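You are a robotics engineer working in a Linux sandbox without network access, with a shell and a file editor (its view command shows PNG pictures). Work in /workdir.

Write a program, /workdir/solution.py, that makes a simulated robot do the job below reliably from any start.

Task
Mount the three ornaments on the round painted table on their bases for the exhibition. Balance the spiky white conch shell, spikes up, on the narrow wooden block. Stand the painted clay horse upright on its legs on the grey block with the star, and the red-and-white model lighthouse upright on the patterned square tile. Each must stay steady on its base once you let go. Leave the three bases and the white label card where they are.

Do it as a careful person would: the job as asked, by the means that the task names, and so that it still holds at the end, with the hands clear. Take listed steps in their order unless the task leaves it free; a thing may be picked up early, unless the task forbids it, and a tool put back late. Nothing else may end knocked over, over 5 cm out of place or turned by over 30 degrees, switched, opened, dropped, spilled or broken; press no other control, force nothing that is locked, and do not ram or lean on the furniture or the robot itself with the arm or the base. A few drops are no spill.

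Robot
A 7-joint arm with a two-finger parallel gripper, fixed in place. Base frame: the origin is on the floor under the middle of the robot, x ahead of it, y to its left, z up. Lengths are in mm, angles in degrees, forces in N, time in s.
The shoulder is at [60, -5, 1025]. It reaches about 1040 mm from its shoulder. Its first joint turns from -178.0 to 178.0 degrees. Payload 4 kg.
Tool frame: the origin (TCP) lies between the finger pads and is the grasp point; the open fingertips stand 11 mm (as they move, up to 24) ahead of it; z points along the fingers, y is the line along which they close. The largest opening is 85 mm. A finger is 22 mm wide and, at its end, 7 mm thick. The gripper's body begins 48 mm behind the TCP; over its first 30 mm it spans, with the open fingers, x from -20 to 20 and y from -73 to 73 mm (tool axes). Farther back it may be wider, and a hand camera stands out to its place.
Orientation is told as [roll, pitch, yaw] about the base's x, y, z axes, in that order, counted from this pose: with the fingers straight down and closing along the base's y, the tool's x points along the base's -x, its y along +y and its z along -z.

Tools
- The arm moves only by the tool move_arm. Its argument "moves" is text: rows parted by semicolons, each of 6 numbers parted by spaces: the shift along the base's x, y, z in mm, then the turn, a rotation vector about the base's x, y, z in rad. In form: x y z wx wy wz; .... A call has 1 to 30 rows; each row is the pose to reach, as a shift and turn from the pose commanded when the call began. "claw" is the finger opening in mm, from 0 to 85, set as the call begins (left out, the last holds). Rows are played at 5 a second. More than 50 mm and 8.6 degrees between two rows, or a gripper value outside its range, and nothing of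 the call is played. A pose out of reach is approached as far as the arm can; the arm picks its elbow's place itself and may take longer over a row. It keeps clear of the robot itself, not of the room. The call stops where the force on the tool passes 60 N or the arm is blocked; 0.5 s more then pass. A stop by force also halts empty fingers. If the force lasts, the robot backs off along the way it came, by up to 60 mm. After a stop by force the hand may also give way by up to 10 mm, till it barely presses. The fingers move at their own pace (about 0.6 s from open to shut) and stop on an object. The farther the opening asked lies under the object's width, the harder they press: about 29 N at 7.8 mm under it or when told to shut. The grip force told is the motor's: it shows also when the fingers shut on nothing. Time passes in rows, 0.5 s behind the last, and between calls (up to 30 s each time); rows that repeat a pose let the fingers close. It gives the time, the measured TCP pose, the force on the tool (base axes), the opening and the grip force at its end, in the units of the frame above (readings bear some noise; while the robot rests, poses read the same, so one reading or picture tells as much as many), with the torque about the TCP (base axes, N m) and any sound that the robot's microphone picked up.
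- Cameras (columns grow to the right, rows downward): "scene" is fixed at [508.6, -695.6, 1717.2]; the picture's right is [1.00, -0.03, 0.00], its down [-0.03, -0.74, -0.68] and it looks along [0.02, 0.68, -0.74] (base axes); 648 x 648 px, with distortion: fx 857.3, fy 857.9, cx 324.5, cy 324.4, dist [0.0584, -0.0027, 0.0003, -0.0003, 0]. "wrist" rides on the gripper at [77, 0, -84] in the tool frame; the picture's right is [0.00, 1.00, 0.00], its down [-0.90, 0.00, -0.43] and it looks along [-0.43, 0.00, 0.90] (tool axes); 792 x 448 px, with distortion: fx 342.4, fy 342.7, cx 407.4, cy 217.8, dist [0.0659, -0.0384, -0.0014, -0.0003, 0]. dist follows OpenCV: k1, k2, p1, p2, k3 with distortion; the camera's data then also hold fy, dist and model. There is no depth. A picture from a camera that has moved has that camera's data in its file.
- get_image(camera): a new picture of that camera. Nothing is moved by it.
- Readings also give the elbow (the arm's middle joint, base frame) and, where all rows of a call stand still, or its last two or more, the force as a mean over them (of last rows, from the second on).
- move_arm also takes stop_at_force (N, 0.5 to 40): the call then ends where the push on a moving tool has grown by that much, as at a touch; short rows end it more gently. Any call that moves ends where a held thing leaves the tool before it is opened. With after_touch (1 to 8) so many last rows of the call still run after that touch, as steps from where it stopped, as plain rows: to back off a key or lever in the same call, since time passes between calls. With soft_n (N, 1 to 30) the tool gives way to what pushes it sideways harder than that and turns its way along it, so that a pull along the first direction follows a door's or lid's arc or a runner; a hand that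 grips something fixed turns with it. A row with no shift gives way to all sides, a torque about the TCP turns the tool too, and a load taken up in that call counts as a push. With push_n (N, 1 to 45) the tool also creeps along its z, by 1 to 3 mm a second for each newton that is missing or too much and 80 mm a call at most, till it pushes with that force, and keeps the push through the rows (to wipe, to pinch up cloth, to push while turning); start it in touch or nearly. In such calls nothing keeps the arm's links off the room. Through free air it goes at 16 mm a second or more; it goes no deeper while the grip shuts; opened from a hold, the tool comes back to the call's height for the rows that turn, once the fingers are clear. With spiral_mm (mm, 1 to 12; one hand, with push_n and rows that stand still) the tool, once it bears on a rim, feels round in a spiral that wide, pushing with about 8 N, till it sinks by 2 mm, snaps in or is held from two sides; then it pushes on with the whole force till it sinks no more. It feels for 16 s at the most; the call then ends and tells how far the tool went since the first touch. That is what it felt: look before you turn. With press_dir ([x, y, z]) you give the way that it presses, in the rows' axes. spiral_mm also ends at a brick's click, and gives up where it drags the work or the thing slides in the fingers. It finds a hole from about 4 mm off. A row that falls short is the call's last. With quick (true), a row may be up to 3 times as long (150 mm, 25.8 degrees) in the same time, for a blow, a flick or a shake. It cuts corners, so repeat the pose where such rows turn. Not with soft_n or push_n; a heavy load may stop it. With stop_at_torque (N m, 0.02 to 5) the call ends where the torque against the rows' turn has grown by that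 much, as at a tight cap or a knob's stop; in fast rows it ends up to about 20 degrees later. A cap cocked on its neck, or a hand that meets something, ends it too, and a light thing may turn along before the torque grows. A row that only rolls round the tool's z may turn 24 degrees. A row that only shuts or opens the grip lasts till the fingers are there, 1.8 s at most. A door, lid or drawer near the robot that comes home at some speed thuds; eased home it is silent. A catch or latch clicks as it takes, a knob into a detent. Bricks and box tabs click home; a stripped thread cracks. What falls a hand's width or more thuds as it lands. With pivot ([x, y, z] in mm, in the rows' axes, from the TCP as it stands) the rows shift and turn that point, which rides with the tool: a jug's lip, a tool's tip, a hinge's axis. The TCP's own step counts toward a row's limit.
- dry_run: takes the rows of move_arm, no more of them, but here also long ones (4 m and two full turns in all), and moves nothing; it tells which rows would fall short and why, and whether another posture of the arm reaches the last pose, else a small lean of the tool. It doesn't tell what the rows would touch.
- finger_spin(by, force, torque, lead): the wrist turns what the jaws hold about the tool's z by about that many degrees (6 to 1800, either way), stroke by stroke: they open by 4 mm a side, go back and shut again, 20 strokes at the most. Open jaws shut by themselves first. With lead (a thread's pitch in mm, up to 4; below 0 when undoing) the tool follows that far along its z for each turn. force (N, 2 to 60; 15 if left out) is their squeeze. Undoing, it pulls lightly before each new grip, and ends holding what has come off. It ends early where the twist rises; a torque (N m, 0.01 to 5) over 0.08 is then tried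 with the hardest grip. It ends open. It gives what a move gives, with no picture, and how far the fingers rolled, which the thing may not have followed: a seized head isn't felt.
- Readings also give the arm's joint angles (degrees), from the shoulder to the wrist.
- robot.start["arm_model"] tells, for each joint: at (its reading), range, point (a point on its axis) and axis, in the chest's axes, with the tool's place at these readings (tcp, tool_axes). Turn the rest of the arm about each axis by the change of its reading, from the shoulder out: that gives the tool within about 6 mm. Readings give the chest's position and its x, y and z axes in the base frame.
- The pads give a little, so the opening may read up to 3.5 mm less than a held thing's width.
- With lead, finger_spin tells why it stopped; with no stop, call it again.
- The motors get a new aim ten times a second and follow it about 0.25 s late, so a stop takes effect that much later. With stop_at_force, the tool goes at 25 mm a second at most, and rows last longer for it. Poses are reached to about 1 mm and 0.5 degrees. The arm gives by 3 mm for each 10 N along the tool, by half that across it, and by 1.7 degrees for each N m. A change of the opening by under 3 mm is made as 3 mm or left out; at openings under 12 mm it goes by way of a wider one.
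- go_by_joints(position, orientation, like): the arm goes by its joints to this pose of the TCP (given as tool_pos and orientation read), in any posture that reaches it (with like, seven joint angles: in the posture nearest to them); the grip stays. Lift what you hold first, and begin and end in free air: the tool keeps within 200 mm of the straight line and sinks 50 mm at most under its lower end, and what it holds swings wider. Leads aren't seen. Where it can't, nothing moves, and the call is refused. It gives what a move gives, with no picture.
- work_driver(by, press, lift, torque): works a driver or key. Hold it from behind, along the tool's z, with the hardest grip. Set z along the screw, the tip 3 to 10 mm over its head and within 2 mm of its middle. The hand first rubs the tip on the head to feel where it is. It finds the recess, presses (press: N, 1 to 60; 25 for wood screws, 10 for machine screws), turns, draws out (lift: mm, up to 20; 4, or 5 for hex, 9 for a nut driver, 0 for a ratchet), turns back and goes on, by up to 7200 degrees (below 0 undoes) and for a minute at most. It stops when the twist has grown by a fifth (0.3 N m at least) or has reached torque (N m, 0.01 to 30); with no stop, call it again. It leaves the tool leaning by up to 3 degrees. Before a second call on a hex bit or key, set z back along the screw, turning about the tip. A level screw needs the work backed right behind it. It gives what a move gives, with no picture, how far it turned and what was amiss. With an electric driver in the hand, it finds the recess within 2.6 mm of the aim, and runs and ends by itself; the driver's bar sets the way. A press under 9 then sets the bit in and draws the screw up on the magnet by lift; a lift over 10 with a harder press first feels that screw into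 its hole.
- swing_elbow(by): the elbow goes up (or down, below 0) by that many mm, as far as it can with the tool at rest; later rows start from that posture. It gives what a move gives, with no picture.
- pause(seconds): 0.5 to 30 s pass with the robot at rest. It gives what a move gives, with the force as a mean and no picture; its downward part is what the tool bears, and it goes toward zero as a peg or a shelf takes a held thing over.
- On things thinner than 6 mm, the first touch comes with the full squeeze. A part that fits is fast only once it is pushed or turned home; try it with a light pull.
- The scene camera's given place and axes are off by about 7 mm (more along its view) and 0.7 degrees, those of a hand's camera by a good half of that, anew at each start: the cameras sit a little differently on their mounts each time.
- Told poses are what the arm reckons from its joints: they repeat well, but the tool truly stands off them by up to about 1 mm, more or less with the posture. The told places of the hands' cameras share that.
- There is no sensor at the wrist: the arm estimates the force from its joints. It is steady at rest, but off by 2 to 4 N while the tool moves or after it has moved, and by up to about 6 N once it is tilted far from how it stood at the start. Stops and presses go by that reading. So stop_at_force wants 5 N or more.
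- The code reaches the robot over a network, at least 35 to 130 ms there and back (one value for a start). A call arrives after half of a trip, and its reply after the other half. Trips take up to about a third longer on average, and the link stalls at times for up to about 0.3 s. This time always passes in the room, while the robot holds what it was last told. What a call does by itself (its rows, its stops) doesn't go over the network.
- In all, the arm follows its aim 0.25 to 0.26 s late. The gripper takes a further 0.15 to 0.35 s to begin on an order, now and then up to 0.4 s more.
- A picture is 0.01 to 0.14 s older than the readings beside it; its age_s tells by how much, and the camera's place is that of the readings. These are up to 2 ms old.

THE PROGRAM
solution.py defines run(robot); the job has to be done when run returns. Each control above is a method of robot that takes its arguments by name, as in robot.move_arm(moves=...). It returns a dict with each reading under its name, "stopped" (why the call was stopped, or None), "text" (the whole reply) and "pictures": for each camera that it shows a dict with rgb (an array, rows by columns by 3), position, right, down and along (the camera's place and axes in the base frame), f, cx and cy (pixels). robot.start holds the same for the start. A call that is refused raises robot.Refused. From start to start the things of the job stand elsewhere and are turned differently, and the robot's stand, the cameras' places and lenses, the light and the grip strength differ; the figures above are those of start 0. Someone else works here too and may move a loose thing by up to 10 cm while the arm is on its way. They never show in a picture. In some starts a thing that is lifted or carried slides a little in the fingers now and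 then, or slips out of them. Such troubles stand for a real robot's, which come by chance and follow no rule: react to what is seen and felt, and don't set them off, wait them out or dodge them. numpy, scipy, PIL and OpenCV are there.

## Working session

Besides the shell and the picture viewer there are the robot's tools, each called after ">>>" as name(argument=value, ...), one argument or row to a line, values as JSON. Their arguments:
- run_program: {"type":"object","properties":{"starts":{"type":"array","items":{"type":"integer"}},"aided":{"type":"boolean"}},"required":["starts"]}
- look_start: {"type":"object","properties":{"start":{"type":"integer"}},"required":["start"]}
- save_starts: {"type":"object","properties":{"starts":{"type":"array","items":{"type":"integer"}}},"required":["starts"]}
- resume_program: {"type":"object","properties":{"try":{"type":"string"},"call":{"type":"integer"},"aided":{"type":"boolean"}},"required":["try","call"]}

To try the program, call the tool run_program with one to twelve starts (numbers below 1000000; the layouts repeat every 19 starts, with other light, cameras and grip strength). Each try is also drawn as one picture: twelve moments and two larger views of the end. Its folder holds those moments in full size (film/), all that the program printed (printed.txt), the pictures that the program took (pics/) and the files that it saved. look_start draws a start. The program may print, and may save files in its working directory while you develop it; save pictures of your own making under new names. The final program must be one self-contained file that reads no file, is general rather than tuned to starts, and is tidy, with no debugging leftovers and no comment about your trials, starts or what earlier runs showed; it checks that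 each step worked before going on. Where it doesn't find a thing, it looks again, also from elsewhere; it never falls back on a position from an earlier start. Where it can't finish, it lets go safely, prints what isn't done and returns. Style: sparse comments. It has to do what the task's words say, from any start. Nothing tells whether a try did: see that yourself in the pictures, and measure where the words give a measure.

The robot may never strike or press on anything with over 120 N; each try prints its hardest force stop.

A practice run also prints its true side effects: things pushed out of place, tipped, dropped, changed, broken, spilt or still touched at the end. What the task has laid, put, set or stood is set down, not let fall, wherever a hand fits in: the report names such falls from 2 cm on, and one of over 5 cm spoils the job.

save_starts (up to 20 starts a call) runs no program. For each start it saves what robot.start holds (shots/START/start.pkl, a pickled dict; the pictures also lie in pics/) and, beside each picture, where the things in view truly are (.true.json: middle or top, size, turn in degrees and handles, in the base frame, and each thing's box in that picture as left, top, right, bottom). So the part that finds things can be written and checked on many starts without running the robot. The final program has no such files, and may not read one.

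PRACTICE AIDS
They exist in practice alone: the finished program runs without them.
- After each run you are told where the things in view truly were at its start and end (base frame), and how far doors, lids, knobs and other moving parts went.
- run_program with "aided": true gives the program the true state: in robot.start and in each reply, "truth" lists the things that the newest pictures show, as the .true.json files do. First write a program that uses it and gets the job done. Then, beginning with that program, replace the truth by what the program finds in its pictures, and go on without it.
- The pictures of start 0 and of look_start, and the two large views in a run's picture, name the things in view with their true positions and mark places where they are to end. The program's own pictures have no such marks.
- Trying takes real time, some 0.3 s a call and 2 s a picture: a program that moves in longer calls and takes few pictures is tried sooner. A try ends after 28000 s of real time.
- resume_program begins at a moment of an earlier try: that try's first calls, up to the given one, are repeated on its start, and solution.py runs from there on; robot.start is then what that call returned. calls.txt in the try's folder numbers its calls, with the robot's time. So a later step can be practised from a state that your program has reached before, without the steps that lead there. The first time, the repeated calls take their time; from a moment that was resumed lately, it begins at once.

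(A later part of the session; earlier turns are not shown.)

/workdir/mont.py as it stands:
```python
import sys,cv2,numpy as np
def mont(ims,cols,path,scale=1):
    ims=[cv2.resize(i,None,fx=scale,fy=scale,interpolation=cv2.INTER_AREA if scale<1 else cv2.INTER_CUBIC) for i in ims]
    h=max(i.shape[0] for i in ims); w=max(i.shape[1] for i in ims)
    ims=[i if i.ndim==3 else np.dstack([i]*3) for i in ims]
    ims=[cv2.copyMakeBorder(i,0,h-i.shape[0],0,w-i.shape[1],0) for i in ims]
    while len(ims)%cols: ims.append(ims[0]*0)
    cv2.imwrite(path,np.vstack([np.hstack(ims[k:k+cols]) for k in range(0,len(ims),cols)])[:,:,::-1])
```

View /workdir/v/a.png

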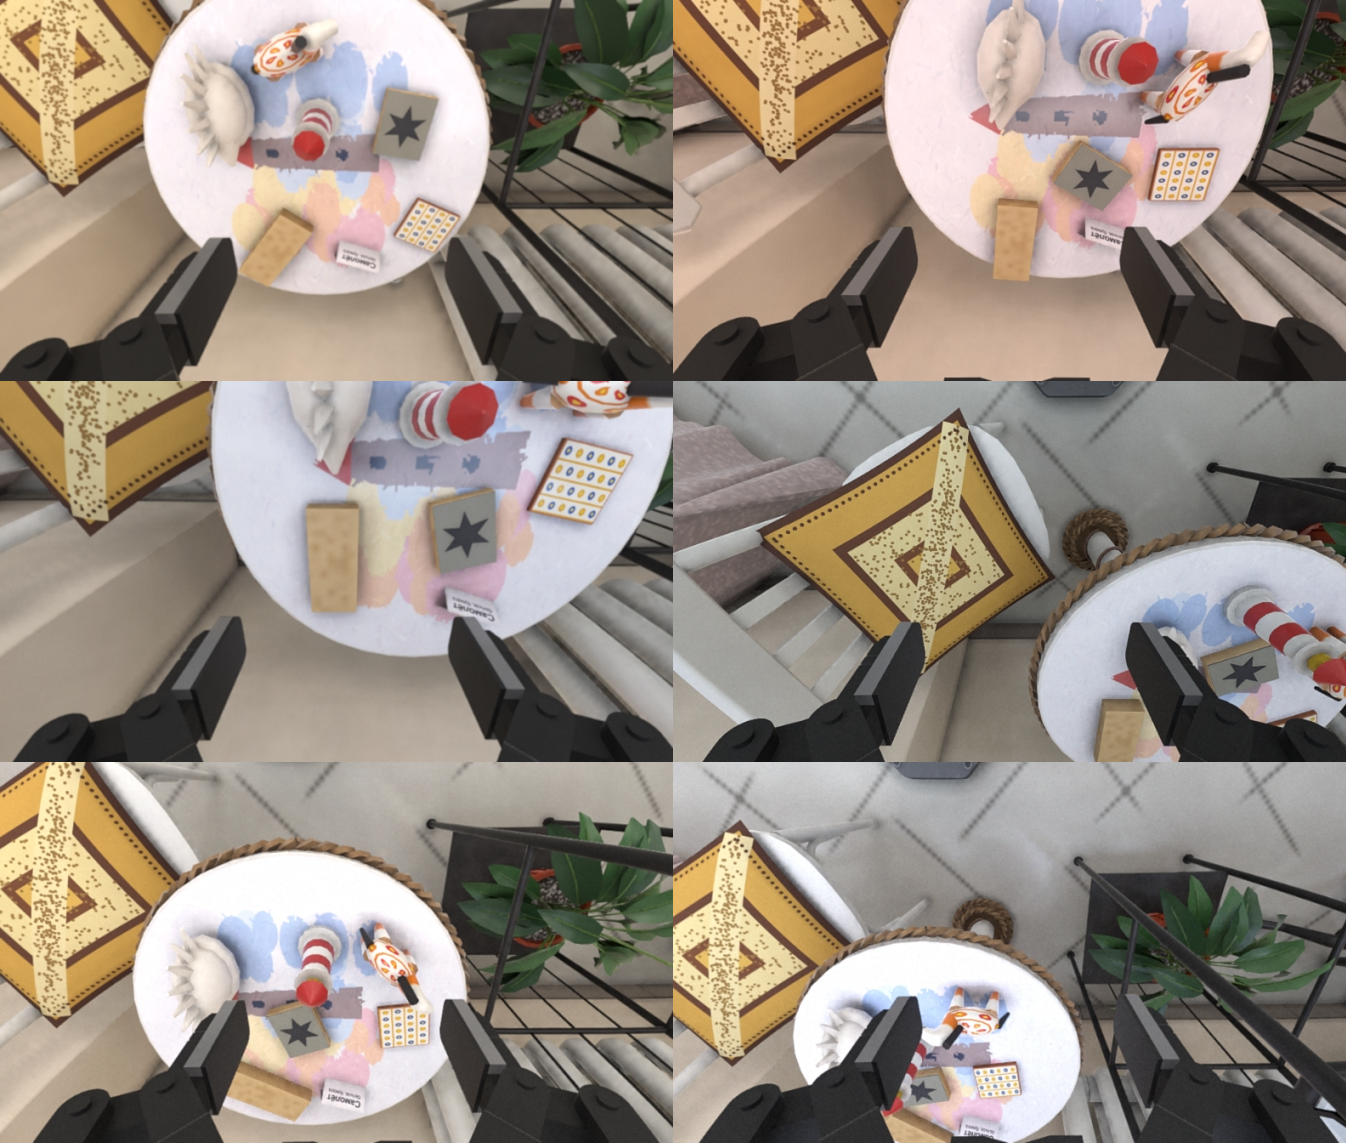

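```bash
cd /workdir; cat > armlib.py <<'EOF'
import numpy as np, pickle, time
from scipy.spatial.transform import Rotation as Rot
R0=np.diag([-1.,1,-1])
def rot(rpy): return Rot.from_euler('xyz',rpy,degrees=True).as_matrix()@R0
class Arm:
    def __init__(s,robot):
        s.r=robot; s.last=robot.start; s.yaw=0.; s.pitch=0.
    @property
    def p(s): return np.array(s.last['tool_pos'],float)
    @property
    def R(s): return rot(s.last['orientation'])
    def go(s,p,yaw=None,pitch=None,step=45,hold=1,**kw):
        yaw=s.yaw if yaw is None else yaw; pitch=s.pitch if pitch is None else pitch
        d=np.array(p,float)-s.p
        n=int(max(1,np.ceil(np.linalg.norm(d)/step),np.ceil((abs(yaw-s.yaw)+abs(pitch-s.pitch))/7.5)))
        if n>28:
            s.go(s.p+d/2,(yaw+s.yaw)/2,(pitch+s.pitch)/2,step,0,**kw); return s.go(p,yaw,pitch,step,hold,**kw)
        rows=[np.r_[d*k/n,Rot.from_matrix(rot([0,s.pitch+(pitch-s.pitch)*k/n,s.yaw+(yaw-s.yaw)*k/n])@s.R.T).as_rotvec()] for k in range(1,n+1)]
        if abs(yaw-s.yaw)>150:
            s.go(s.p+d/2,(yaw+s.yaw)/2,(pitch+s.pitch)/2,step,0,**kw); return s.go(p,yaw,pitch,step,hold,**kw)
        rows+=[rows[-1]]*hold
        s.last=s.r.move_arm(moves=';'.join(' '.join('%.4f'%v for v in r) for r in rows),**kw)
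        s.yaw=yaw; s.pitch=pitch
        L=s.last
        print(L['t'],np.round(p,1),yaw,pitch,'->',L['tool_pos'],L['orientation'],'F',L['contact_force'],L['ft_torque'],'w',L['width'],L['grasp_force'],'J',L['joint angles'],L['elbow'],L['stopped'],[l for l in L['text'].split('\n') if 'reach' in l or 'sound' in l or 'hear' in l])
        return s.last
EOF
cat armlib.py > solution.py; cat >> solution.py <<'EOF'
def run(robot):
    a=Arm(robot)
    T={t['name']:t for t in robot.start['truth']}
    shots=[]
    def shot(tag):
        robot.pause(seconds=0.5)
        r=robot.get_image(camera='wrist'); r['arm']=a.last; shots.append((tag,r))
    C=np.array([685,60.])
    def f(y): return np.array([np.cos(np.radians(y)),np.sin(np.radians(y))])
    for y in (0,-60,-120,-180,-240,-300):
        a.go(np.r_[C-f(y)*20,980],y,0); shot('ov')
    for tag,ys in [('conch shell',(-330,-270,-180,-130,-90,0)),('clay horse',(0,-180,-258,-310)),('small model lighthouse',(-270,-180,-90))]:
        c=np.array(T[tag]['centre'][:2])
        for y in ys:
            a.go(np.r_[c-f(y)*20,900],y,0); shot(tag)
            a.go(np.r_[c-f(y)*60,880],y,-35); shot(tag)
            a.go(np.r_[c-f(y)*20,900],y,0)
    pickle.dump(shots,open('shots.pkl','wb'))
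EOF
```

```text
(no output)
```

>>> run_program(
  starts=[0],
  aided=true,
)

```text
start 0: the program crashed; ended at 94 s after 75 calls; force stops 0; side effects: none; picture: runs/003_start0/film.png
truly, at the start (base frame, mm): clay horse middle [610.0, 199.0, 760.0], turned -168.0 degrees; lino block middle [626.0, 46.0, 713.0], turned -157.0 degrees; small model lighthouse middle [511.0, 40.0, 772.0], turned 135.0 degrees; painted tile middle [752.0, 136.0, 709.0], turned -97.0 degrees; conch shell middle [585.0, -60.0, 757.0], turned 180.0 degrees; wooden plaque middle [789.0, -13.0, 717.0], turned 48.0 degrees; decorated bottle middle [530.0, 570.0, 1087.0], turned -140.0 degrees
truly, at the end (base frame, mm): clay horse middle [610.0, 199.0, 760.0], turned -168.0 degrees; lino block middle [626.0, 46.0, 713.0], turned -157.0 degrees; small model lighthouse middle [511.0, 40.0, 772.0], turned 135.0 degrees; painted tile middle [752.0, 136.0, 709.0], turned -97.0 degrees; conch shell middle [585.0, -60.0, 757.0], turned 180.0 degrees; wooden plaque middle [789.0, -13.0, 717.0], turned 48.0 degrees; exhibit label middle [840.0, 120.0, 724.0], turned -110.0 degrees; near radiator valve middle [975.0, 264.0, 1036.0], turned to 0.0 degrees (shut 0.0, open 180.0); painted round table middle [685.0, 60.0, 352.0], turned 180.0 degrees; decorated bottle middle [530.0, 570.0, 1087.0], turned -140.0 degrees
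truly, parts that move: near radiator valve turns from 0 (shut) to 180 (open) degrees: 0 at the start, 0 to 0 on the way, 0 at the end
, -0.2] F [0.2, 0.5, -0.3] [-0.14, 0.0, -0.06] w 85.1 0.1 J [0.2, 21.7, 15.2, 132.8, 55.2, -15.1, 133.8] [217.0, -4.9, 1415.1] None []
74.5 [565. -60. 900.] 0 0 -> [565.8, -60.4, 900.1] [0.1, -0.1, 0.0] F [-0.7, 0.1, 0.6] [-0.1, -0.08, 0.0] w 85.1 0.1 J [-36.9, 47.0, -55.9, 84.9, 40.2, 69.5, 155.3] [299.0, -189.3, 1315.0] None []
76.6 [590. 199. 900.] 0 0 -> [589.1, 199.1, 899.4] [-0.1, 0.1, 0.0] F [-0.5, 0.7, 0.3] [-0.11, -0.13, 0.06] w 85.1 0.1 J [-3.1, 51.5, -50.8, 71.5, 39.1, 74.3, 133.3] [385.1, -25.0, 1291.0] None []
80.0 [550. 199. 880.] 0 -35 -> [550.1, 199.3, 880.9] [0.0, -34.8, 0.1] F [0.4, 0.9, -0.2] [-0.15, 0.13, -0.1] w 85.1 0.1 J [19.6, 29.3, -17.0, 117.9, 85.2, 26.0, 70.5] [254.0, 63.1, 1393.0] None []
83.4 [590. 199. 900.] 0 0 -> [590.5, 198.6, 899.5] [0.2, 0.1, 0.0] F [-1.0, 0.7, 1.1] [-0.07, 0.08, 0.01] w 85.1 0.2 J [-2.0, 50.3, -47.2, 71.3, 35.9, 73.0, 135.4] [380.1, -18.0, 1297.0] None []
86.3 [610.2 198.8 899.8] -90.0 0.0 -> [610.3, 198.7, 899.3] [-0.2, -0.3, -90.3] F [-0.8, 0.9, 0.8] [0.0, 0.01, -0.07] w 85.1 0.0 J [7.9, 47.2, -25.3, 66.5, 19.6, 70.7, 57.2] [365.0, 36.0, 1312.9] None []
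89.5 [630. 199. 900.] -180 0 -> [629.8, 199.1, 900.4] [-0.3, 0.1, -179.7] F [-1.7, 0.4, -0.2] [-0.12, -0.26, -0.03] w 85.1 0.0 J [17.2, 46.8, -3.8, 62.5, 2.7, 70.6, -20.5] [353.9, 85.9, 1313.0] None []
92.4 [670. 199. 880.] -180 -35 -> [651.1, 199.1, 889.1] [0.2, -18.4, -179.9] F [-0.1, 0.4, 1.9] [0.09, -0.22, 0.03] w 85.1 0.1 J [16.0, 76.0, -4.2, 3.9, -1.3, 117.8, -17.9] [454.0, 106.9, 1126.9] None ['out of reach, approached as far as the arm can: row 3 (row 3: joint 6 at its end (1 is at the shoulder); short by 4.0 mm and 3.0 degrees)']
Traceback (most recent call last):
  File "solution.py", line 43, in run
    a.go(np.r_[c-f(y)*20,900],y,0)
    ~~~~^^^^^^^^^^^^^^^^^^^^^^^^^^
  File "solution.py", line 22, in go
    s.last=s.r.move_arm(moves=';'.join(' '.join('%.4f'%v for v in r) for r in rows),**kw)
           ~~~~~~~~~~~~^^^^^^^^^^^^^^^^^^^^^^^^^^^^^^^^^^^^^^^^^^^^^^^^^^^^^^^^^^^^^^^^^^
Refused: row 1 steps farther than a row can; nothing moved
```

```bash
cd /workdir
cat > dev.py <<'EOF'
import json,glob,cv2,numpy as np
from mont import mont
def load(path):
    p=json.load(open(path[:-4]+'.json')); p={k:(np.array(v) if isinstance(v,list) else v) for k,v in p.items()}
    p['rgb']=cv2.imread(path)[:,:,::-1].copy(); p['path']=path; return p
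def pics(run,cam='wrist'): return [load(f) for f in sorted(glob.glob(f'{run}/pics/*_{cam}.png'))]
def proj(p,X):
    d=np.asarray(X,float)-p['position']; z=d@p['along']; x=d@p['right']/z; y=d@p['down']/z
    k1,k2,p1,p2,k3=p['dist']; r2=x*x+y*y; s=1+k1*r2+k2*r2*r2
    return np.stack([p['f']*(x*s+2*p1*x*y+p2*(r2+2*x*x))+p['cx'],p['fy']*(y*s+p1*(r2+2*y*y)+2*p2*x*y)+p['cy']],-1)
def crop(p,c,h=110):
    u,v=proj(p,c); return cv2.getRectSubPix(p['rgb'],(2*h,2*h),(float(u),float(v)))
EOF
python3 -c "
from dev import *
P=pics('runs/003_start0'); print(len(P))
ims=[crop(P[i],[585,-60,757],150) for i in (8,10,12,14,16,18)]
ims=[np.clip((i.astype(float)-100)*1.7,0,255).astype(np.uint8)[::-1,::-1] for i in ims]
mont(ims,3,'v/a.png',2)
"; grep -n "reach" runs/003_start0/printed.txt | cut -c1-400
```

```text
23
14:44.0 [645. -60. 880.] -180 -35 -> [633.7, -60.1, 884.1] [-0.1, -26.5, 179.9] F [-0.4, -1.7, 0.6] [0.25, -0.28, 0.04] w 85.1 0.0 J [-4.7, 71.8, 2.3, 17.2, 0.4, 117.3, 5.9] [458.0, -37.8, 1156.1] None ['out of reach, approached as far as the arm can: row 5 (row 5: joint 6 at its end (1 is at the shoulder); short by 12.0 mm and 8.0 degrees)']
30:92.4 [670. 199. 880.] -180 -35 -> [651.1, 199.1, 889.1] [0.2, -18.4, -179.9] F [-0.1, 0.4, 1.9] [0.09, -0.22, 0.03] w 85.1 0.1 J [16.0, 76.0, -4.2, 3.9, -1.3, 117.8, -17.9] [454.0, 106.9, 1126.9] None ['out of reach, approached as far as the arm can: row 3 (row 3: joint 6 at its end (1 is at the shoulder); short by 4.0 mm and 3.0 degrees)']
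```

View /workdir/v/a.png

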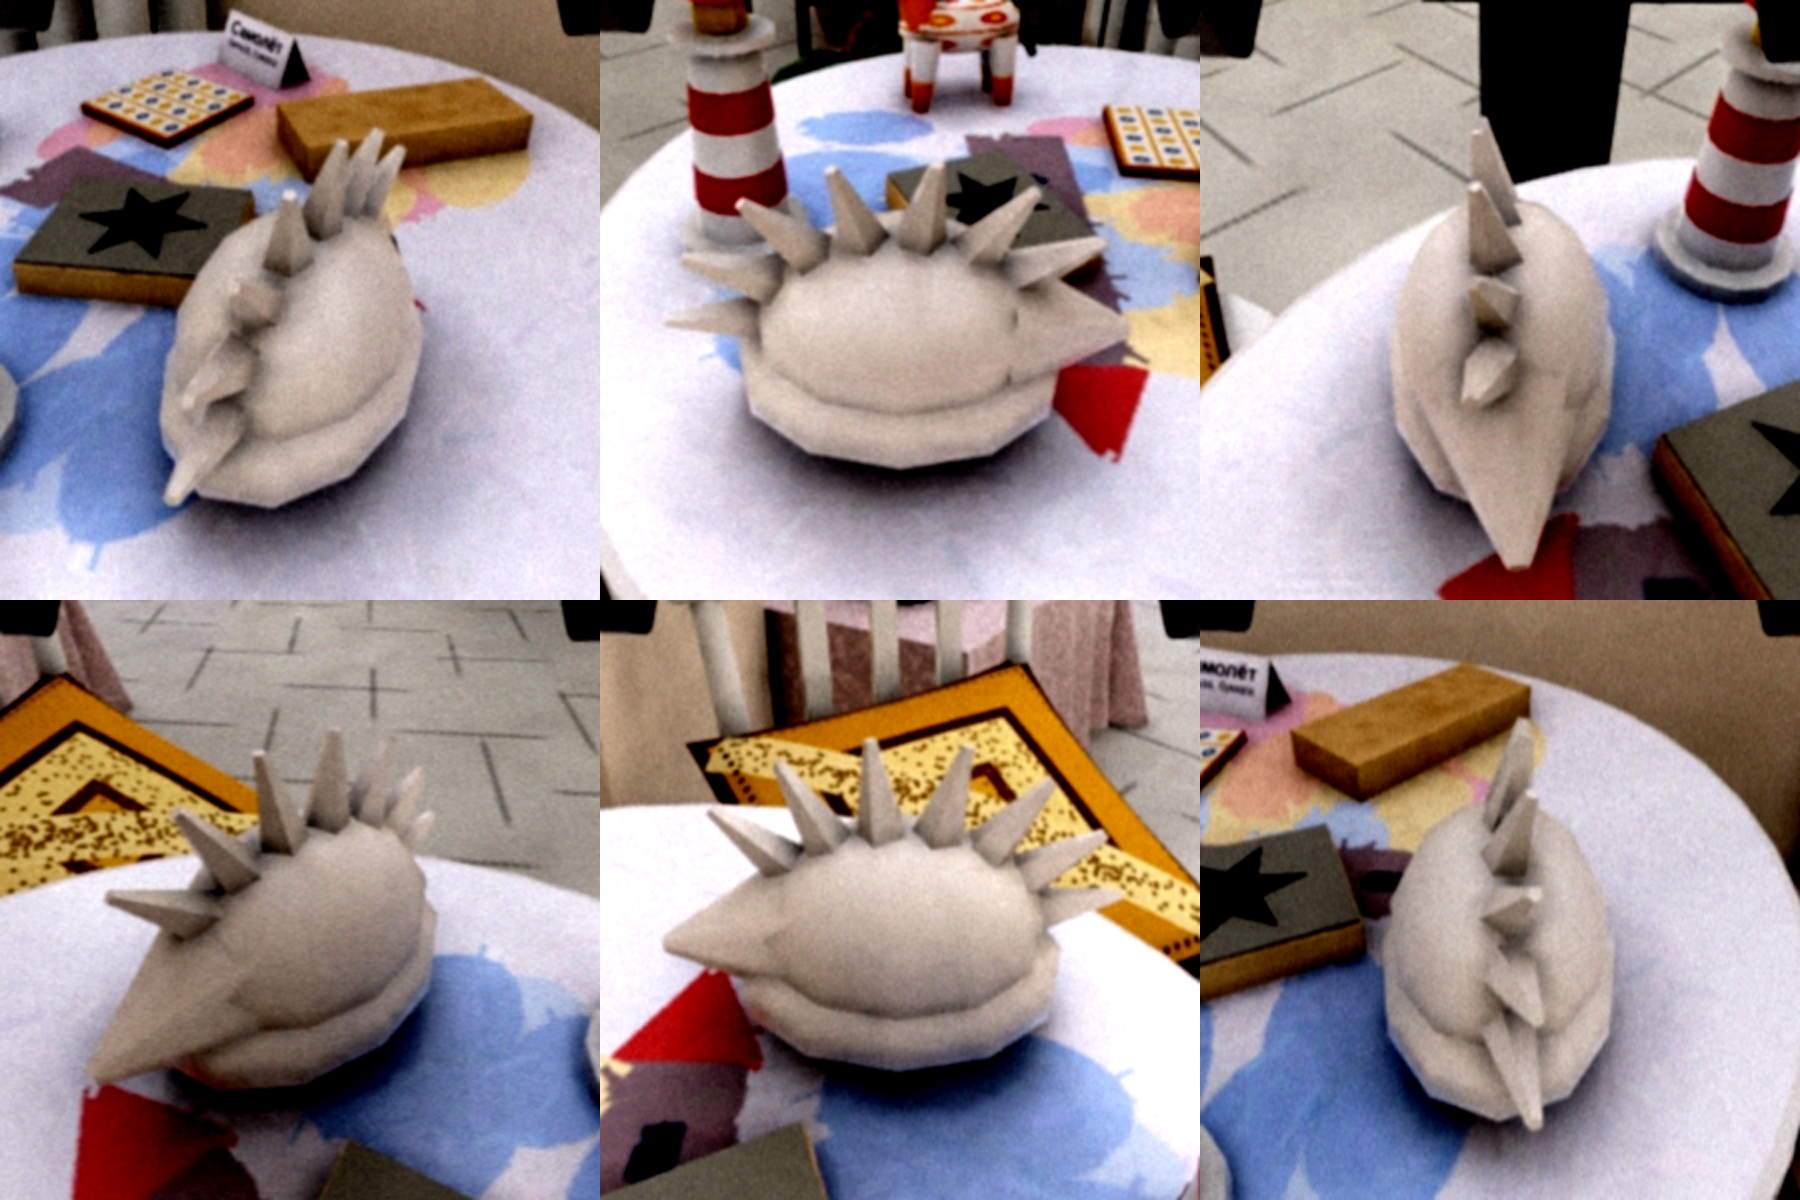

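```bash
cd /workdir; cat > cal.py <<'EOF'
import cv2,numpy as np
from scipy.spatial.transform import Rotation as Rot
from scipy.optimize import least_squares
TABLE_Z=705.
class View:
    def __init__(s,pic,mount=None):
        s.rgb=pic['rgb']; s.pos0=np.array(pic['position'],float)
        u,_,vt=np.linalg.svd(np.array([pic['right'],pic['down'],pic['along']],float).T); s.axes0=u@vt
        s.f=np.array([pic['f'],pic.get('fy',pic['f'])]); s.c=np.array([pic['cx'],pic['cy']]); s.dist=np.array(pic.get('dist',np.zeros(5)),float)
        s.correct(np.zeros(6) if mount is None else mount)
    def correct(s,m):
        s.pos=s.pos0+s.axes0@m[:3]; s.axes=s.axes0@Rot.from_rotvec(m[3:]).as_matrix()
    def project(s,X):
        q=(X-s.pos)@s.axes; z=np.maximum(q[...,2],1.); x,y=q[...,0]/z,q[...,1]/z
        k1,k2,p1,p2,_=s.dist; r2=np.minimum(x*x+y*y,2.2); k=1+k1*r2+k2*r2*r2
        return np.stack([x*k+2*p1*x*y+p2*(r2+2*x*x),y*k+p1*(r2+2*y*y)+2*p2*x*y],-1)*s.f+s.c
    def rays(s,uv):
        K=np.array([[s.f[0],0,s.c[0]],[0,s.f[1],s.c[1]],[0,0,1]])
        n=cv2.undistortPoints(np.asarray(uv,float).reshape(-1,1,2),K,s.dist).reshape(-1,2)
        return np.c_[n,np.ones(len(n))]@s.axes.T
    def on_plane(s,uv,z):
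        d=s.rays(uv); return s.pos+d*((z-s.pos[2])/d[:,2:])
    def plan(s,img,centre,half,res,z):
        g=np.arange(-half,half+res/2,res); X=np.stack(np.broadcast_arrays(centre[0]+g[None],centre[1]+g[:,None],z),-1)
        uv=s.project(X).astype(np.float32)
        return cv2.remap(img,uv[...,0],uv[...,1],cv2.INTER_LINEAR),uv
def calibrate(views,centre,mount=np.zeros(6),verbose=False):
    H=230; tracks=[]
    plans=[]
    for v in views:
        v.correct(mount)
        im,uv=v.plan(v.rgb,centre,H,1.,TABLE_Z); plans.append((cv2.GaussianBlur(im.astype(np.float32),(0,0),1.),uv))
    for i,(a,ua) in enumerate(plans):
        ok=(a.max(2)>110).astype(np.uint8); ok=cv2.erode(ok,np.ones((25,25)),borderValue=0)
        pts=cv2.goodFeaturesToTrack(a[...,0]-a[...,2]+.5*a[...,1],120,.01,12,mask=ok,blockSize=9)
        for j in ((i+1)%len(views),(i+2)%len(views)):
            b,ub=plans[j]
            for x,y in pts.reshape(-1,2).astype(int):
                r,m=11,12
                if min(x,y)<r+m or max(x,y)>2*H-r-m: continue
                sc=cv2.matchTemplate(b[y-r-m:y+r+m+1,x-r-m:x+r+m+1],a[y-r:y+r+1,x-r:x+r+1],cv2.TM_CCOEFF_NORMED)
                _,best,_,(px,py)=cv2.minMaxLoc(sc)
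                if best<.9 or min(px,py)==0 or max(px,py)==2*m: continue
                sub=lambda l,c,r:(l-r)/(2*(l-2*c+r)-1e-9)
                q=np.array([x+px-m+sub(*sc[py,px-1:px+2]),y+py-m+sub(*sc[py-1:py+2,px])])
                Xb=np.r_[centre+q-H,TABLE_Z]; Xa=np.r_[centre+[x-H,y-H],TABLE_Z]
                tracks.append((i,j,(Xa-views[i].pos)@views[i].axes,(Xb-views[j].pos)@views[j].axes))
    I=np.array([t[:2] for t in tracks]); D=np.array([t[2:] for t in tracks])
    A=np.array([v.axes0 for v in views])[I]; P=np.array([v.pos0 for v in views])[I]
    def res(m):
        d=np.einsum('nkij,nkj->nki',A,D@Rot.from_rotvec(m[3:]).as_matrix().T); p=P+A@m[:3]
        X=p+d*((TABLE_Z-p[...,2:])/d[...,2:])
        return np.r_[(X[:,0,:2]-X[:,1,:2]).ravel(),m[:3]/8,m[3:]/.015]
    m=mount
    for sc in (3,1,.5): m=least_squares(res,m,loss='cauchy',f_scale=sc,x_scale=[1,1,1,.003,.003,.003]).x
    r=np.linalg.norm(res(m)[:-6].reshape(-1,2),axis=1)
    if verbose: print(len(r),np.percentile(r,[25,50,75]).round(2),m[:3].round(2),np.degrees(m[3:]).round(3))
    for v in views: v.correct(m)
    return m
EOF
python3 -c "
from dev import *; from cal import *
P=pics('runs/003_start0'); V=[View(p) for p in P]; C=np.array([685,60.])
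for idx in ([1,2,3,4,5,6],[1,3,5],[2,4,6],[1,2,3],[1,2,3,4],range(1,23)):
    m=calibrate([V[i] for i in idx],C,verbose=True); m=calibrate([V[i] for i in idx],C,m,verbose=True)
np.save('m0.npy',m)
mont([V[i].plan(V[i].rgb,C,280,1.,705)[0] for i in range(1,7)],3,'v/a.png')
"
```

```text
904 [0.5  0.79 1.28] [-2.0000e-02 -4.0210e+01  2.2061e+02] [ 0.544 -0.085 -0.053]
221 [0.66 0.92 1.54] [  0.38 -63.01 343.06] [-0.049  0.013 -4.852]
404 [0.48 1.04 1.43] [ -0.62 -40.59 225.19] [0.773 0.079 0.066]
77 [0.85 1.12 1.42] [  0.4  -41.37 227.31] [ 0.606 -0.319 -0.108]
433 [0.33 0.4  0.56] [ 3.0000e-02 -5.9370e+01  3.2292e+02] [-0.193  0.077 -0.16 ]Traceback (most recent call last):
  File "<string>", line 5, in <module>
    m=calibrate([V[i] for i in idx],C,verbose=True); m=calibrate([V[i] for i in idx],C,m,verbose=True)
                                                       ~~~~~~~~~^^^^^^^^^^^^^^^^^^^^^^^^^^^^^^^^^^^^^^
  File "/workdir/cal.py", line 38, in calibrate
    for x,y in pts.reshape(-1,2).astype(int):
               ^^^^^^^^^^^
AttributeError: 'NoneType' object has no attribute 'reshape'
```

View /workdir/v/a.png

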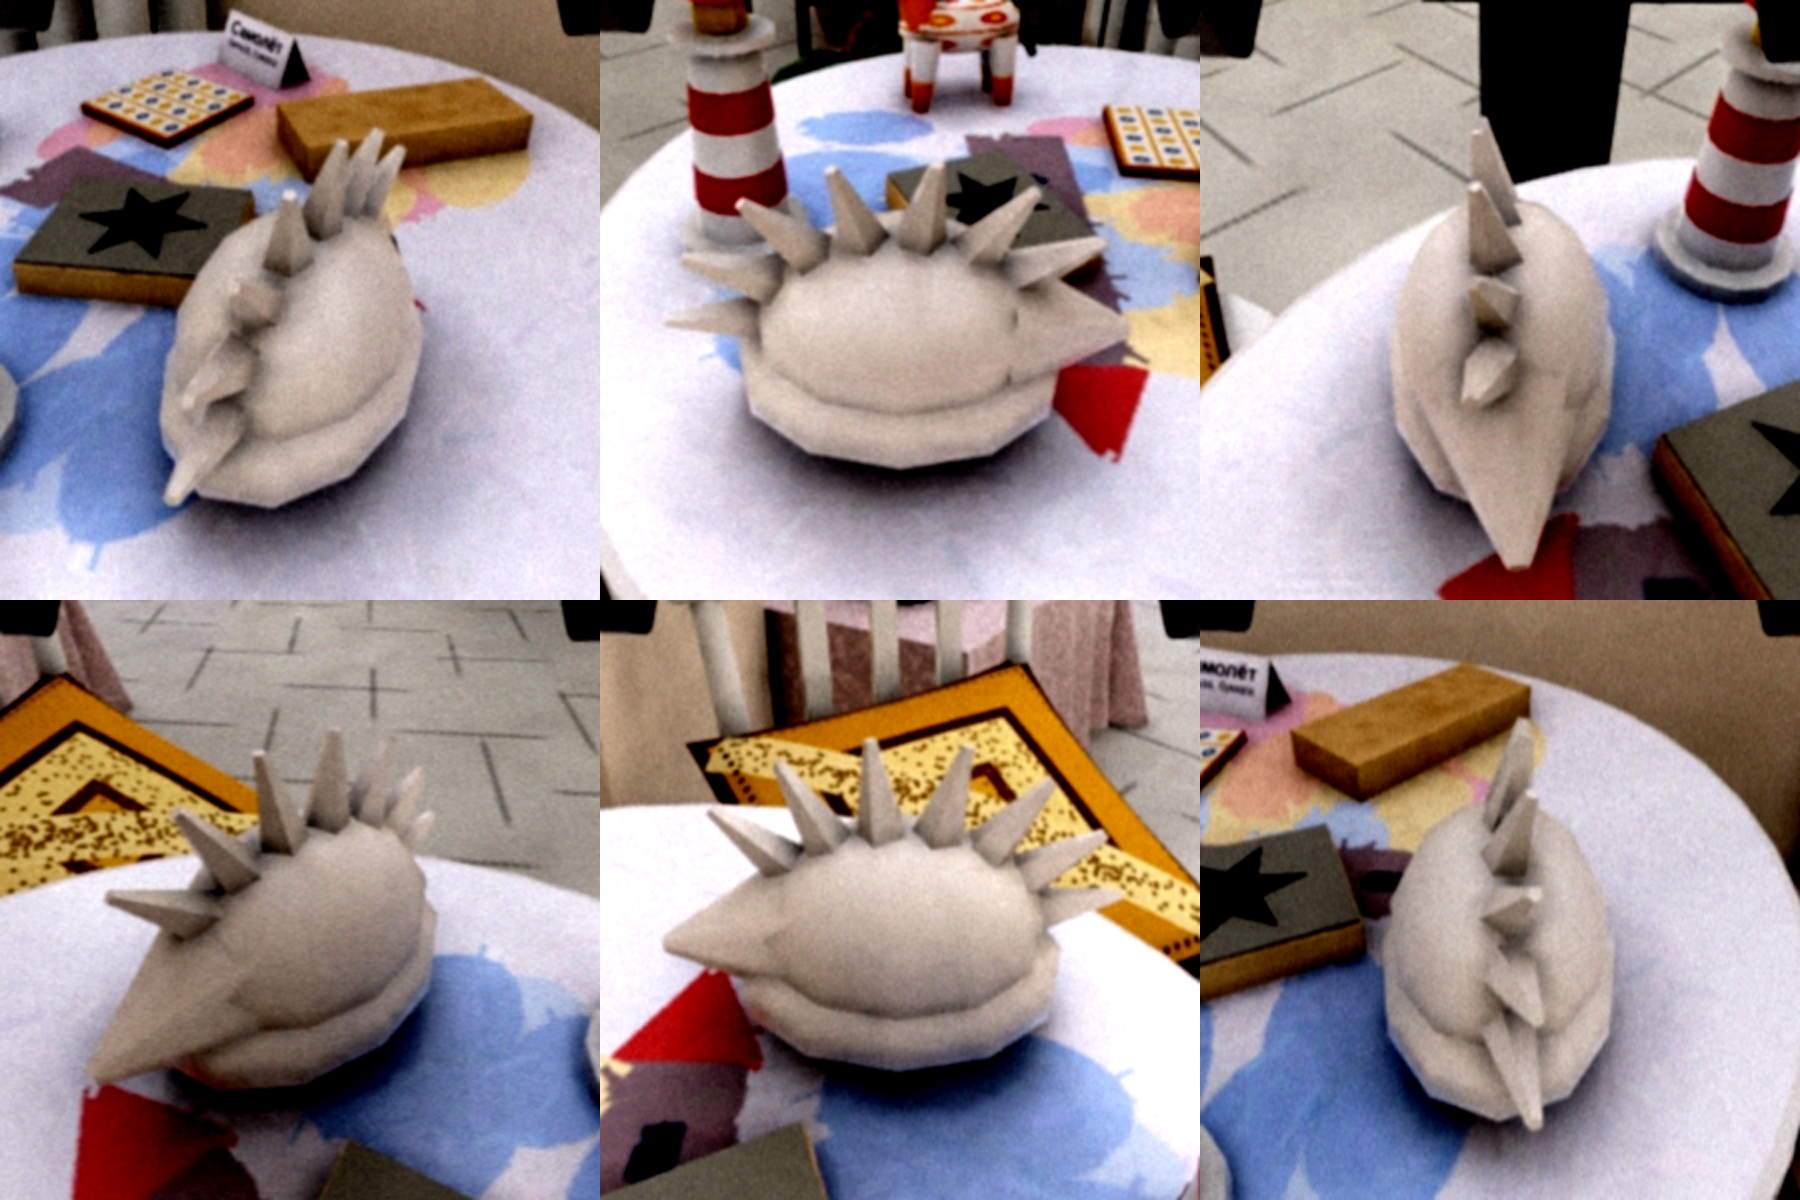

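```bash
cd /workdir; python3 - <<'EOF'
s=open('cal.py').read()
s=s.replace("""        return np.r_[(X[:,0,:2]-X[:,1,:2]).ravel(),m[:3]/8,m[3:]/.015]
    m=mount
    for sc in (3,1,.5): m=least_squares(res,m,loss='cauchy',f_scale=sc,x_scale=[1,1,1,.003,.003,.003]).x
    r=np.linalg.norm(res(m)[:-6].reshape(-1,2),axis=1)
""","""        return (X[:,0,:2]-X[:,1,:2])*(340/(p[...,2].mean(1,keepdims=True)-TABLE_Z))
    m=np.array(mount); sig=np.array([2.5,2.5,2.5,.005,.005,.005])
    for sc in (8,4,2,1,1,.7,.7,.7):
        r=res(m); w=np.repeat(1/(1+(r*r).sum(1)/sc**2)**2,2)*.2
        J=np.stack([(res(m+e*sig*.01)-r).ravel()/.01 for e in np.eye(6)],1)
        m=m-sig*np.linalg.solve(J.T@(J*w[:,None])+np.eye(6),J.T@(w*r.ravel())+m/sig)
    r=np.linalg.norm(res(m),axis=1)
""")
open('cal.py','w').write(s)
EOF
python3 -c "
from dev import *; from cal import *
np.set_printoptions(suppress=True)
P=pics('runs/003_start0'); V=[View(p) for p in P]; C=np.array([685,60.])
for idx in ([1,2,3,4,5,6],[1,3,5],[2,4,6],[1,2,3],[1,2,3,4],range(1,23)):
    m=calibrate([V[i] for i in idx],C,verbose=True); m=calibrate([V[i] for i in idx],C,m,verbose=True)
np.save('m0.npy',m)
mont([V[i].plan(V[i].rgb,C,280,1.,705)[0] for i in range(1,7)],3,'v/a.png',.8)
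"
```

```text
904 [0.38 1.57 3.07] [ 0.65 -0.76 -0.11] [ 0.172 -0.176 -0.097]
904 [0.37 1.67 3.19] [ 0.59 -0.73 -0.1 ] [ 0.176 -0.168 -0.092]
404 [0.36 1.61 3.54] [ 0.44 -0.67 -0.15] [ 0.169 -0.134 -0.074]
403 [0.34 2.11 3.56] [ 0.52 -0.64 -0.15] [ 0.174 -0.147 -0.082]
433 [0.37 1.7  3.6 ] [ 0.4  -0.98 -0.18] [ 0.138 -0.15  -0.082]
432 [0.33 1.95 3.63] [ 0.35 -1.03 -0.18] [ 0.128 -0.143 -0.077]
455 [0.44 1.83 2.83] [-0.07 -0.83 -0.11] [ 0.166 -0.077 -0.034]
461 [0.45 1.8  3.13] [-0.11 -0.87 -0.12] [ 0.168 -0.072 -0.03 ]
581 [0.39 1.79 3.73] [ 0.16 -0.69 -0.09] [ 0.177 -0.108 -0.055]
583 [0.35 1.82 3.73] [ 0.15 -0.62 -0.07] [ 0.189 -0.11  -0.056]
1748 [0.49 1.23 3.37] [ 1.66 -0.61  1.33] [ 0.243 -0.274 -0.405]
1757 [0.48 1.33 3.56] [ 1.58 -0.59  1.26] [ 0.245 -0.263 -0.405]
```

```bash
cd /workdir; python3 - <<'EOF'
from dev import *; from cal import *
np.set_printoptions(suppress=True,precision=1)
P=pics('runs/003_start0'); m=np.load('m0.npy'); V=[View(p,m) for p in P]
pts={10:((600,0),[(668,323),(683,258),(740,203),(832,167),(938,165),(1035,190),(1102,242),(1128,322)]),
16:((600,600),[(1128,893),(1102,833),(1050,780),(968,746),(870,738),(780,765),(711,813),(665,940)]),
14:((0,600),[(428,815),(417,768),(385,740),(335,731),(258,751),(178,812),(108,895),(93,1070)])}
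for k in range(8):
    A=np.zeros((3,3));b=np.zeros(3);L=[]
    for i,(o,l) in pts.items():
        c=proj(P[i],[585,-60,757]); uv=c-((np.array(l[k])-o+.5)/2-150)
        d=V[i].rays([uv])[0]; d/=np.linalg.norm(d); M=np.eye(3)-np.outer(d,d); A+=M; b+=M@V[i].pos; L.append((M,V[i].pos))
    X=np.linalg.solve(A,b); print((X-[585,-60,705])*[-1,-1,1],np.array([np.linalg.norm(M@(X-p)) for M,p in L]))
s=open('armlib.py').read()
s=s.replace("s.yaw=yaw; s.pitch=pitch","s.yaw=yaw+(s.last['orientation'][2]-yaw+180)%360-180; s.pitch=s.last['orientation'][1]")
open('armlib.py','w').write(s)
EOF
cat armlib.py > solution.py; cat >> solution.py <<'EOF'
def run(robot):
    a=Arm(robot)
    T={t['name']:t for t in robot.start['truth']}
    def shot(tag):
        robot.pause(seconds=0.5)
        r=robot.get_image(camera='wrist')
    def f(y): return np.array([np.cos(np.radians(y)),np.sin(np.radians(y))])
    c=np.array(T['clay horse']['centre'][:2])
    a.go(np.r_[c-f(0)*20,950],0,0)
    for y,pt,d,z in ((0,-35,40,870),(-60,-20,20,870),(-168,0,10,860),(-220,-20,20,870),(-258,-35,40,860),(-258,-55,45,810),(-258,0,-20,860),(-310,-35,40,870)):
        a.go(np.r_[c-f(y)*20,900],y,0)
        if z<850: a.go(np.r_[c-f(y)*d,870],y,pt)
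        a.go(np.r_[c-f(y)*d,z],y,pt); shot('h')
        if z<850: a.go(np.r_[c-f(y)*d,870],y,pt)
        a.go(np.r_[c-f(y)*20,900],y,0)
    c=np.array(T['small model lighthouse']['centre'][:2])
    for y,pt,d,z in ((-310,-35,50,900),(-180,0,20,900),(-90,-35,50,900),(-90,-55,90,860),(0,-35,50,900)):
        a.go(np.r_[c-f(y)*20,920],y,0)
        a.go(np.r_[c-f(y)*d,z],y,pt); shot('h')
        a.go(np.r_[c-f(y)*20,920],y,0)
    c=np.array(T['conch shell']['centre'][:2])
    for y,pt,d,z in ((-270,-55,70,800),(-300,-55,90,800)):
        a.go(np.r_[c-f(y)*20,920],y,0)
        a.go(np.r_[c-f(y)*d,880],y,pt)
        a.go(np.r_[c-f(y)*d,z],y,pt); shot('h')
        a.go(np.r_[c-f(y)*d,880],y,pt)
        a.go(np.r_[c-f(y)*20,920],y,0)
    for n in ('lino block','painted tile','wooden plaque'):
        c=np.array(T[n]['centre'][:2])
        for y in (-270,-180):
            a.go(np.r_[c-f(y)*0,880],y,0); shot('b')
EOF
```

```text
[74.   8.  47.3] [1.4 2.2 1. ]
[63.9  8.3 72.2] [0.7 0.4 0.6]
[45.   8.  91.3] [1.  0.1 1.1]
[ 19.2   6.5 103.2] [0.2 0.3 0.4]
[ -9.7   7.8 105.2] [0.1 0.1 0.1]
[-37.    6.8  96.5] [0.4 0.6 0.2]
[-59.    7.1  79.3] [0.4 0.8 0.9]
[-76.   -5.   37.7] [0.6 0.5 0.7]
```

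>>> run_program(
  starts=[0],
  aided=true,
)

```text
start 0: the program ran to its end; ended at 150 s after 101 calls; force stops 0; side effects: none; picture: runs/004_start0/film.png
truly, at the start (base frame, mm): clay horse middle [610.0, 199.0, 760.0], turned -168.0 degrees; lino block middle [626.0, 46.0, 713.0], turned -157.0 degrees; small model lighthouse middle [511.0, 40.0, 772.0], turned 135.0 degrees; painted tile middle [752.0, 136.0, 709.0], turned -97.0 degrees; conch shell middle [585.0, -60.0, 757.0], turned 180.0 degrees; wooden plaque middle [789.0, -13.0, 717.0], turned 48.0 degrees; decorated bottle middle [530.0, 570.0, 1087.0], turned -140.0 degrees
truly, at the end (base frame, mm): clay horse middle [610.0, 199.0, 760.0], turned -168.0 degrees; lino block middle [626.0, 46.0, 713.0], turned -157.0 degrees; small model lighthouse middle [511.0, 40.0, 772.0], turned 135.0 degrees; painted tile middle [752.0, 136.0, 709.0], turned -97.0 degrees; conch shell middle [585.0, -60.0, 757.0], turned 180.0 degrees; wooden plaque middle [789.0, -13.0, 717.0], turned 48.0 degrees; exhibit label middle [840.0, 120.0, 724.0], turned -110.0 degrees; near radiator valve middle [975.0, 264.0, 1036.0], turned to 0.0 degrees (shut 0.0, open 180.0); painted round table middle [685.0, 60.0, 352.0], turned 180.0 degrees
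truly, parts that move: near radiator valve turns from 0 (shut) to 180 (open) degrees: 0 at the start, 0 to 0 on the way, 0 at the end
.1, -76.9, 920.0] [0.0, -0.1, 60.0] F [0.4, 0.0, 0.5] [0.21, 0.02, -0.21] w 85.1 0.0 J [-13.8, 35.2, -8.7, 81.7, 5.5, 63.5, -115.7] [293.2, -63.2, 1369.2] None []
118.5 [ 540.  -137.9  880. ] -300 -55 -> [540.3, -138.3, 880.0] [-0.2, -55.1, 60.4] F [-1.1, 0.7, -0.1] [-0.13, -0.27, -0.24] w 85.1 0.1 J [-68.1, 55.5, -38.7, 93.6, -28.8, 53.7, -59.0] [182.1, -322.1, 1267.0] None []
119.7 [ 540.  -137.9  800. ] -300 -55 -> [539.5, -137.7, 799.9] [0.0, -55.0, 59.8] F [-1.6, 0.6, -0.6] [0.27, -0.3, -0.23] w 85.1 0.1 J [-67.6, 64.8, -37.5, 93.9, -26.9, 46.8, -53.8] [197.9, -353.0, 1208.0] None []
122.0 [ 540.  -137.9  880. ] -300 -55 -> [540.0, -138.1, 880.4] [0.0, -54.9, 59.8] F [-1.2, 0.5, -0.5] [-0.13, -0.47, -0.37] w 85.1 0.0 J [-68.1, 55.1, -38.5, 94.1, -29.1, 53.3, -59.1] [182.0, -321.0, 1268.8] None []
124.4 [575.  -77.3 920. ] -300 0 -> [575.2, -76.8, 920.0] [0.0, -0.1, 60.3] F [-1.1, 0.9, -1.0] [-0.21, -0.3, -0.03] w 85.1 0.0 J [-13.8, 35.2, -8.6, 81.6, 5.4, 63.5, -115.4] [293.8, -62.9, 1369.2] None []
126.2 [626.  46. 880.] -270 0 -> [625.6, 45.8, 879.6] [0.0, 0.3, 89.7] F [-0.3, 1.7, 0.0] [-0.34, 0.03, -0.07] w 85.1 0.1 J [-3.7, 44.4, -15.9, 73.5, 12.6, 63.9, -103.7] [351.8, -24.1, 1327.1] None []
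130.7 [626.  46. 880.] -180 0 -> [626.1, 45.8, 879.8] [0.1, -0.1, -179.8] F [-0.8, 1.0, 0.5] [-0.15, -0.09, 0.12] w 85.1 0.0 J [-14.1, 49.0, -38.0, 72.7, 30.1, 68.2, -25.0] [364.0, -83.0, 1304.0] None []
135.3 [752. 136. 880.] -270 0 -> [752.6, 136.3, 880.7] [0.2, -0.2, 89.8] F [-1.0, 1.3, 1.0] [-0.14, -0.21, 0.1] w 85.1 0.1 J [8.7, 69.6, -16.4, 18.3, 15.1, 92.9, -104.0] [450.0, 53.9, 1172.9] None []
139.9 [752. 136. 880.] -180 0 -> [751.7, 135.5, 880.0] [-0.2, 0.2, 180.0] F [-0.7, 0.2, 0.2] [-0.06, -0.23, -0.16] w 85.1 0.0 J [7.4, 69.0, -23.1, 20.9, 21.3, 91.4, -15.5] [448.9, 45.0, 1177.9] None []
144.2 [789. -13. 880.] -270 0 -> [778.1, 21.1, 879.0] [-0.3, 0.2, 110.7] F [0.2, 2.1, 0.1] [-0.33, 0.03, -0.12] w 85.1 0.0 J [1.4, 76.3, -11.2, 2.3, 11.2, 101.0, -71.2] [469.1, 5.0, 1125.2] None ['out of reach, approached as far as the arm can: row 11 (row 11: joint 4 at its end (1 is at the shoulder); short by 13.0 mm and 7.0 degrees)']
148.5 [789. -13. 880.] -180 0 -> [779.3, 9.8, 879.2] [-0.4, 0.3, 134.9] F [-0.2, 1.2, -0.3] [0.01, 0.04, 0.01] w 85.1 0.0 J [0.7, 76.5, 7.8, 1.1, -7.9, 101.9, -45.7] [469.0, 0.1, 1122.1] None ['out of reach, approached as far as the arm can: row 4 (row 4: joint 4 at its end (1 is at the shoulder); short by 3.0 mm and 3.0 degrees)']
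```

```bash
cd /workdir
python3 -c "
from dev import *
P=pics('runs/004_start0'); print(len(P))
ims=[crop(P[i],[610,199,760],150)[::-1,::-1] for i in (1,3,4,5,6,7)]+[crop(P[12],[511,40,772],150)[::-1,::-1],crop(P[14],[585,-60,750],200)[::-1,::-1]]
ims=[cv2.resize(i,(460,460),interpolation=cv2.INTER_CUBIC) for i in ims]
mont(ims,4,'v/a.png')
"
```

```text
22
```

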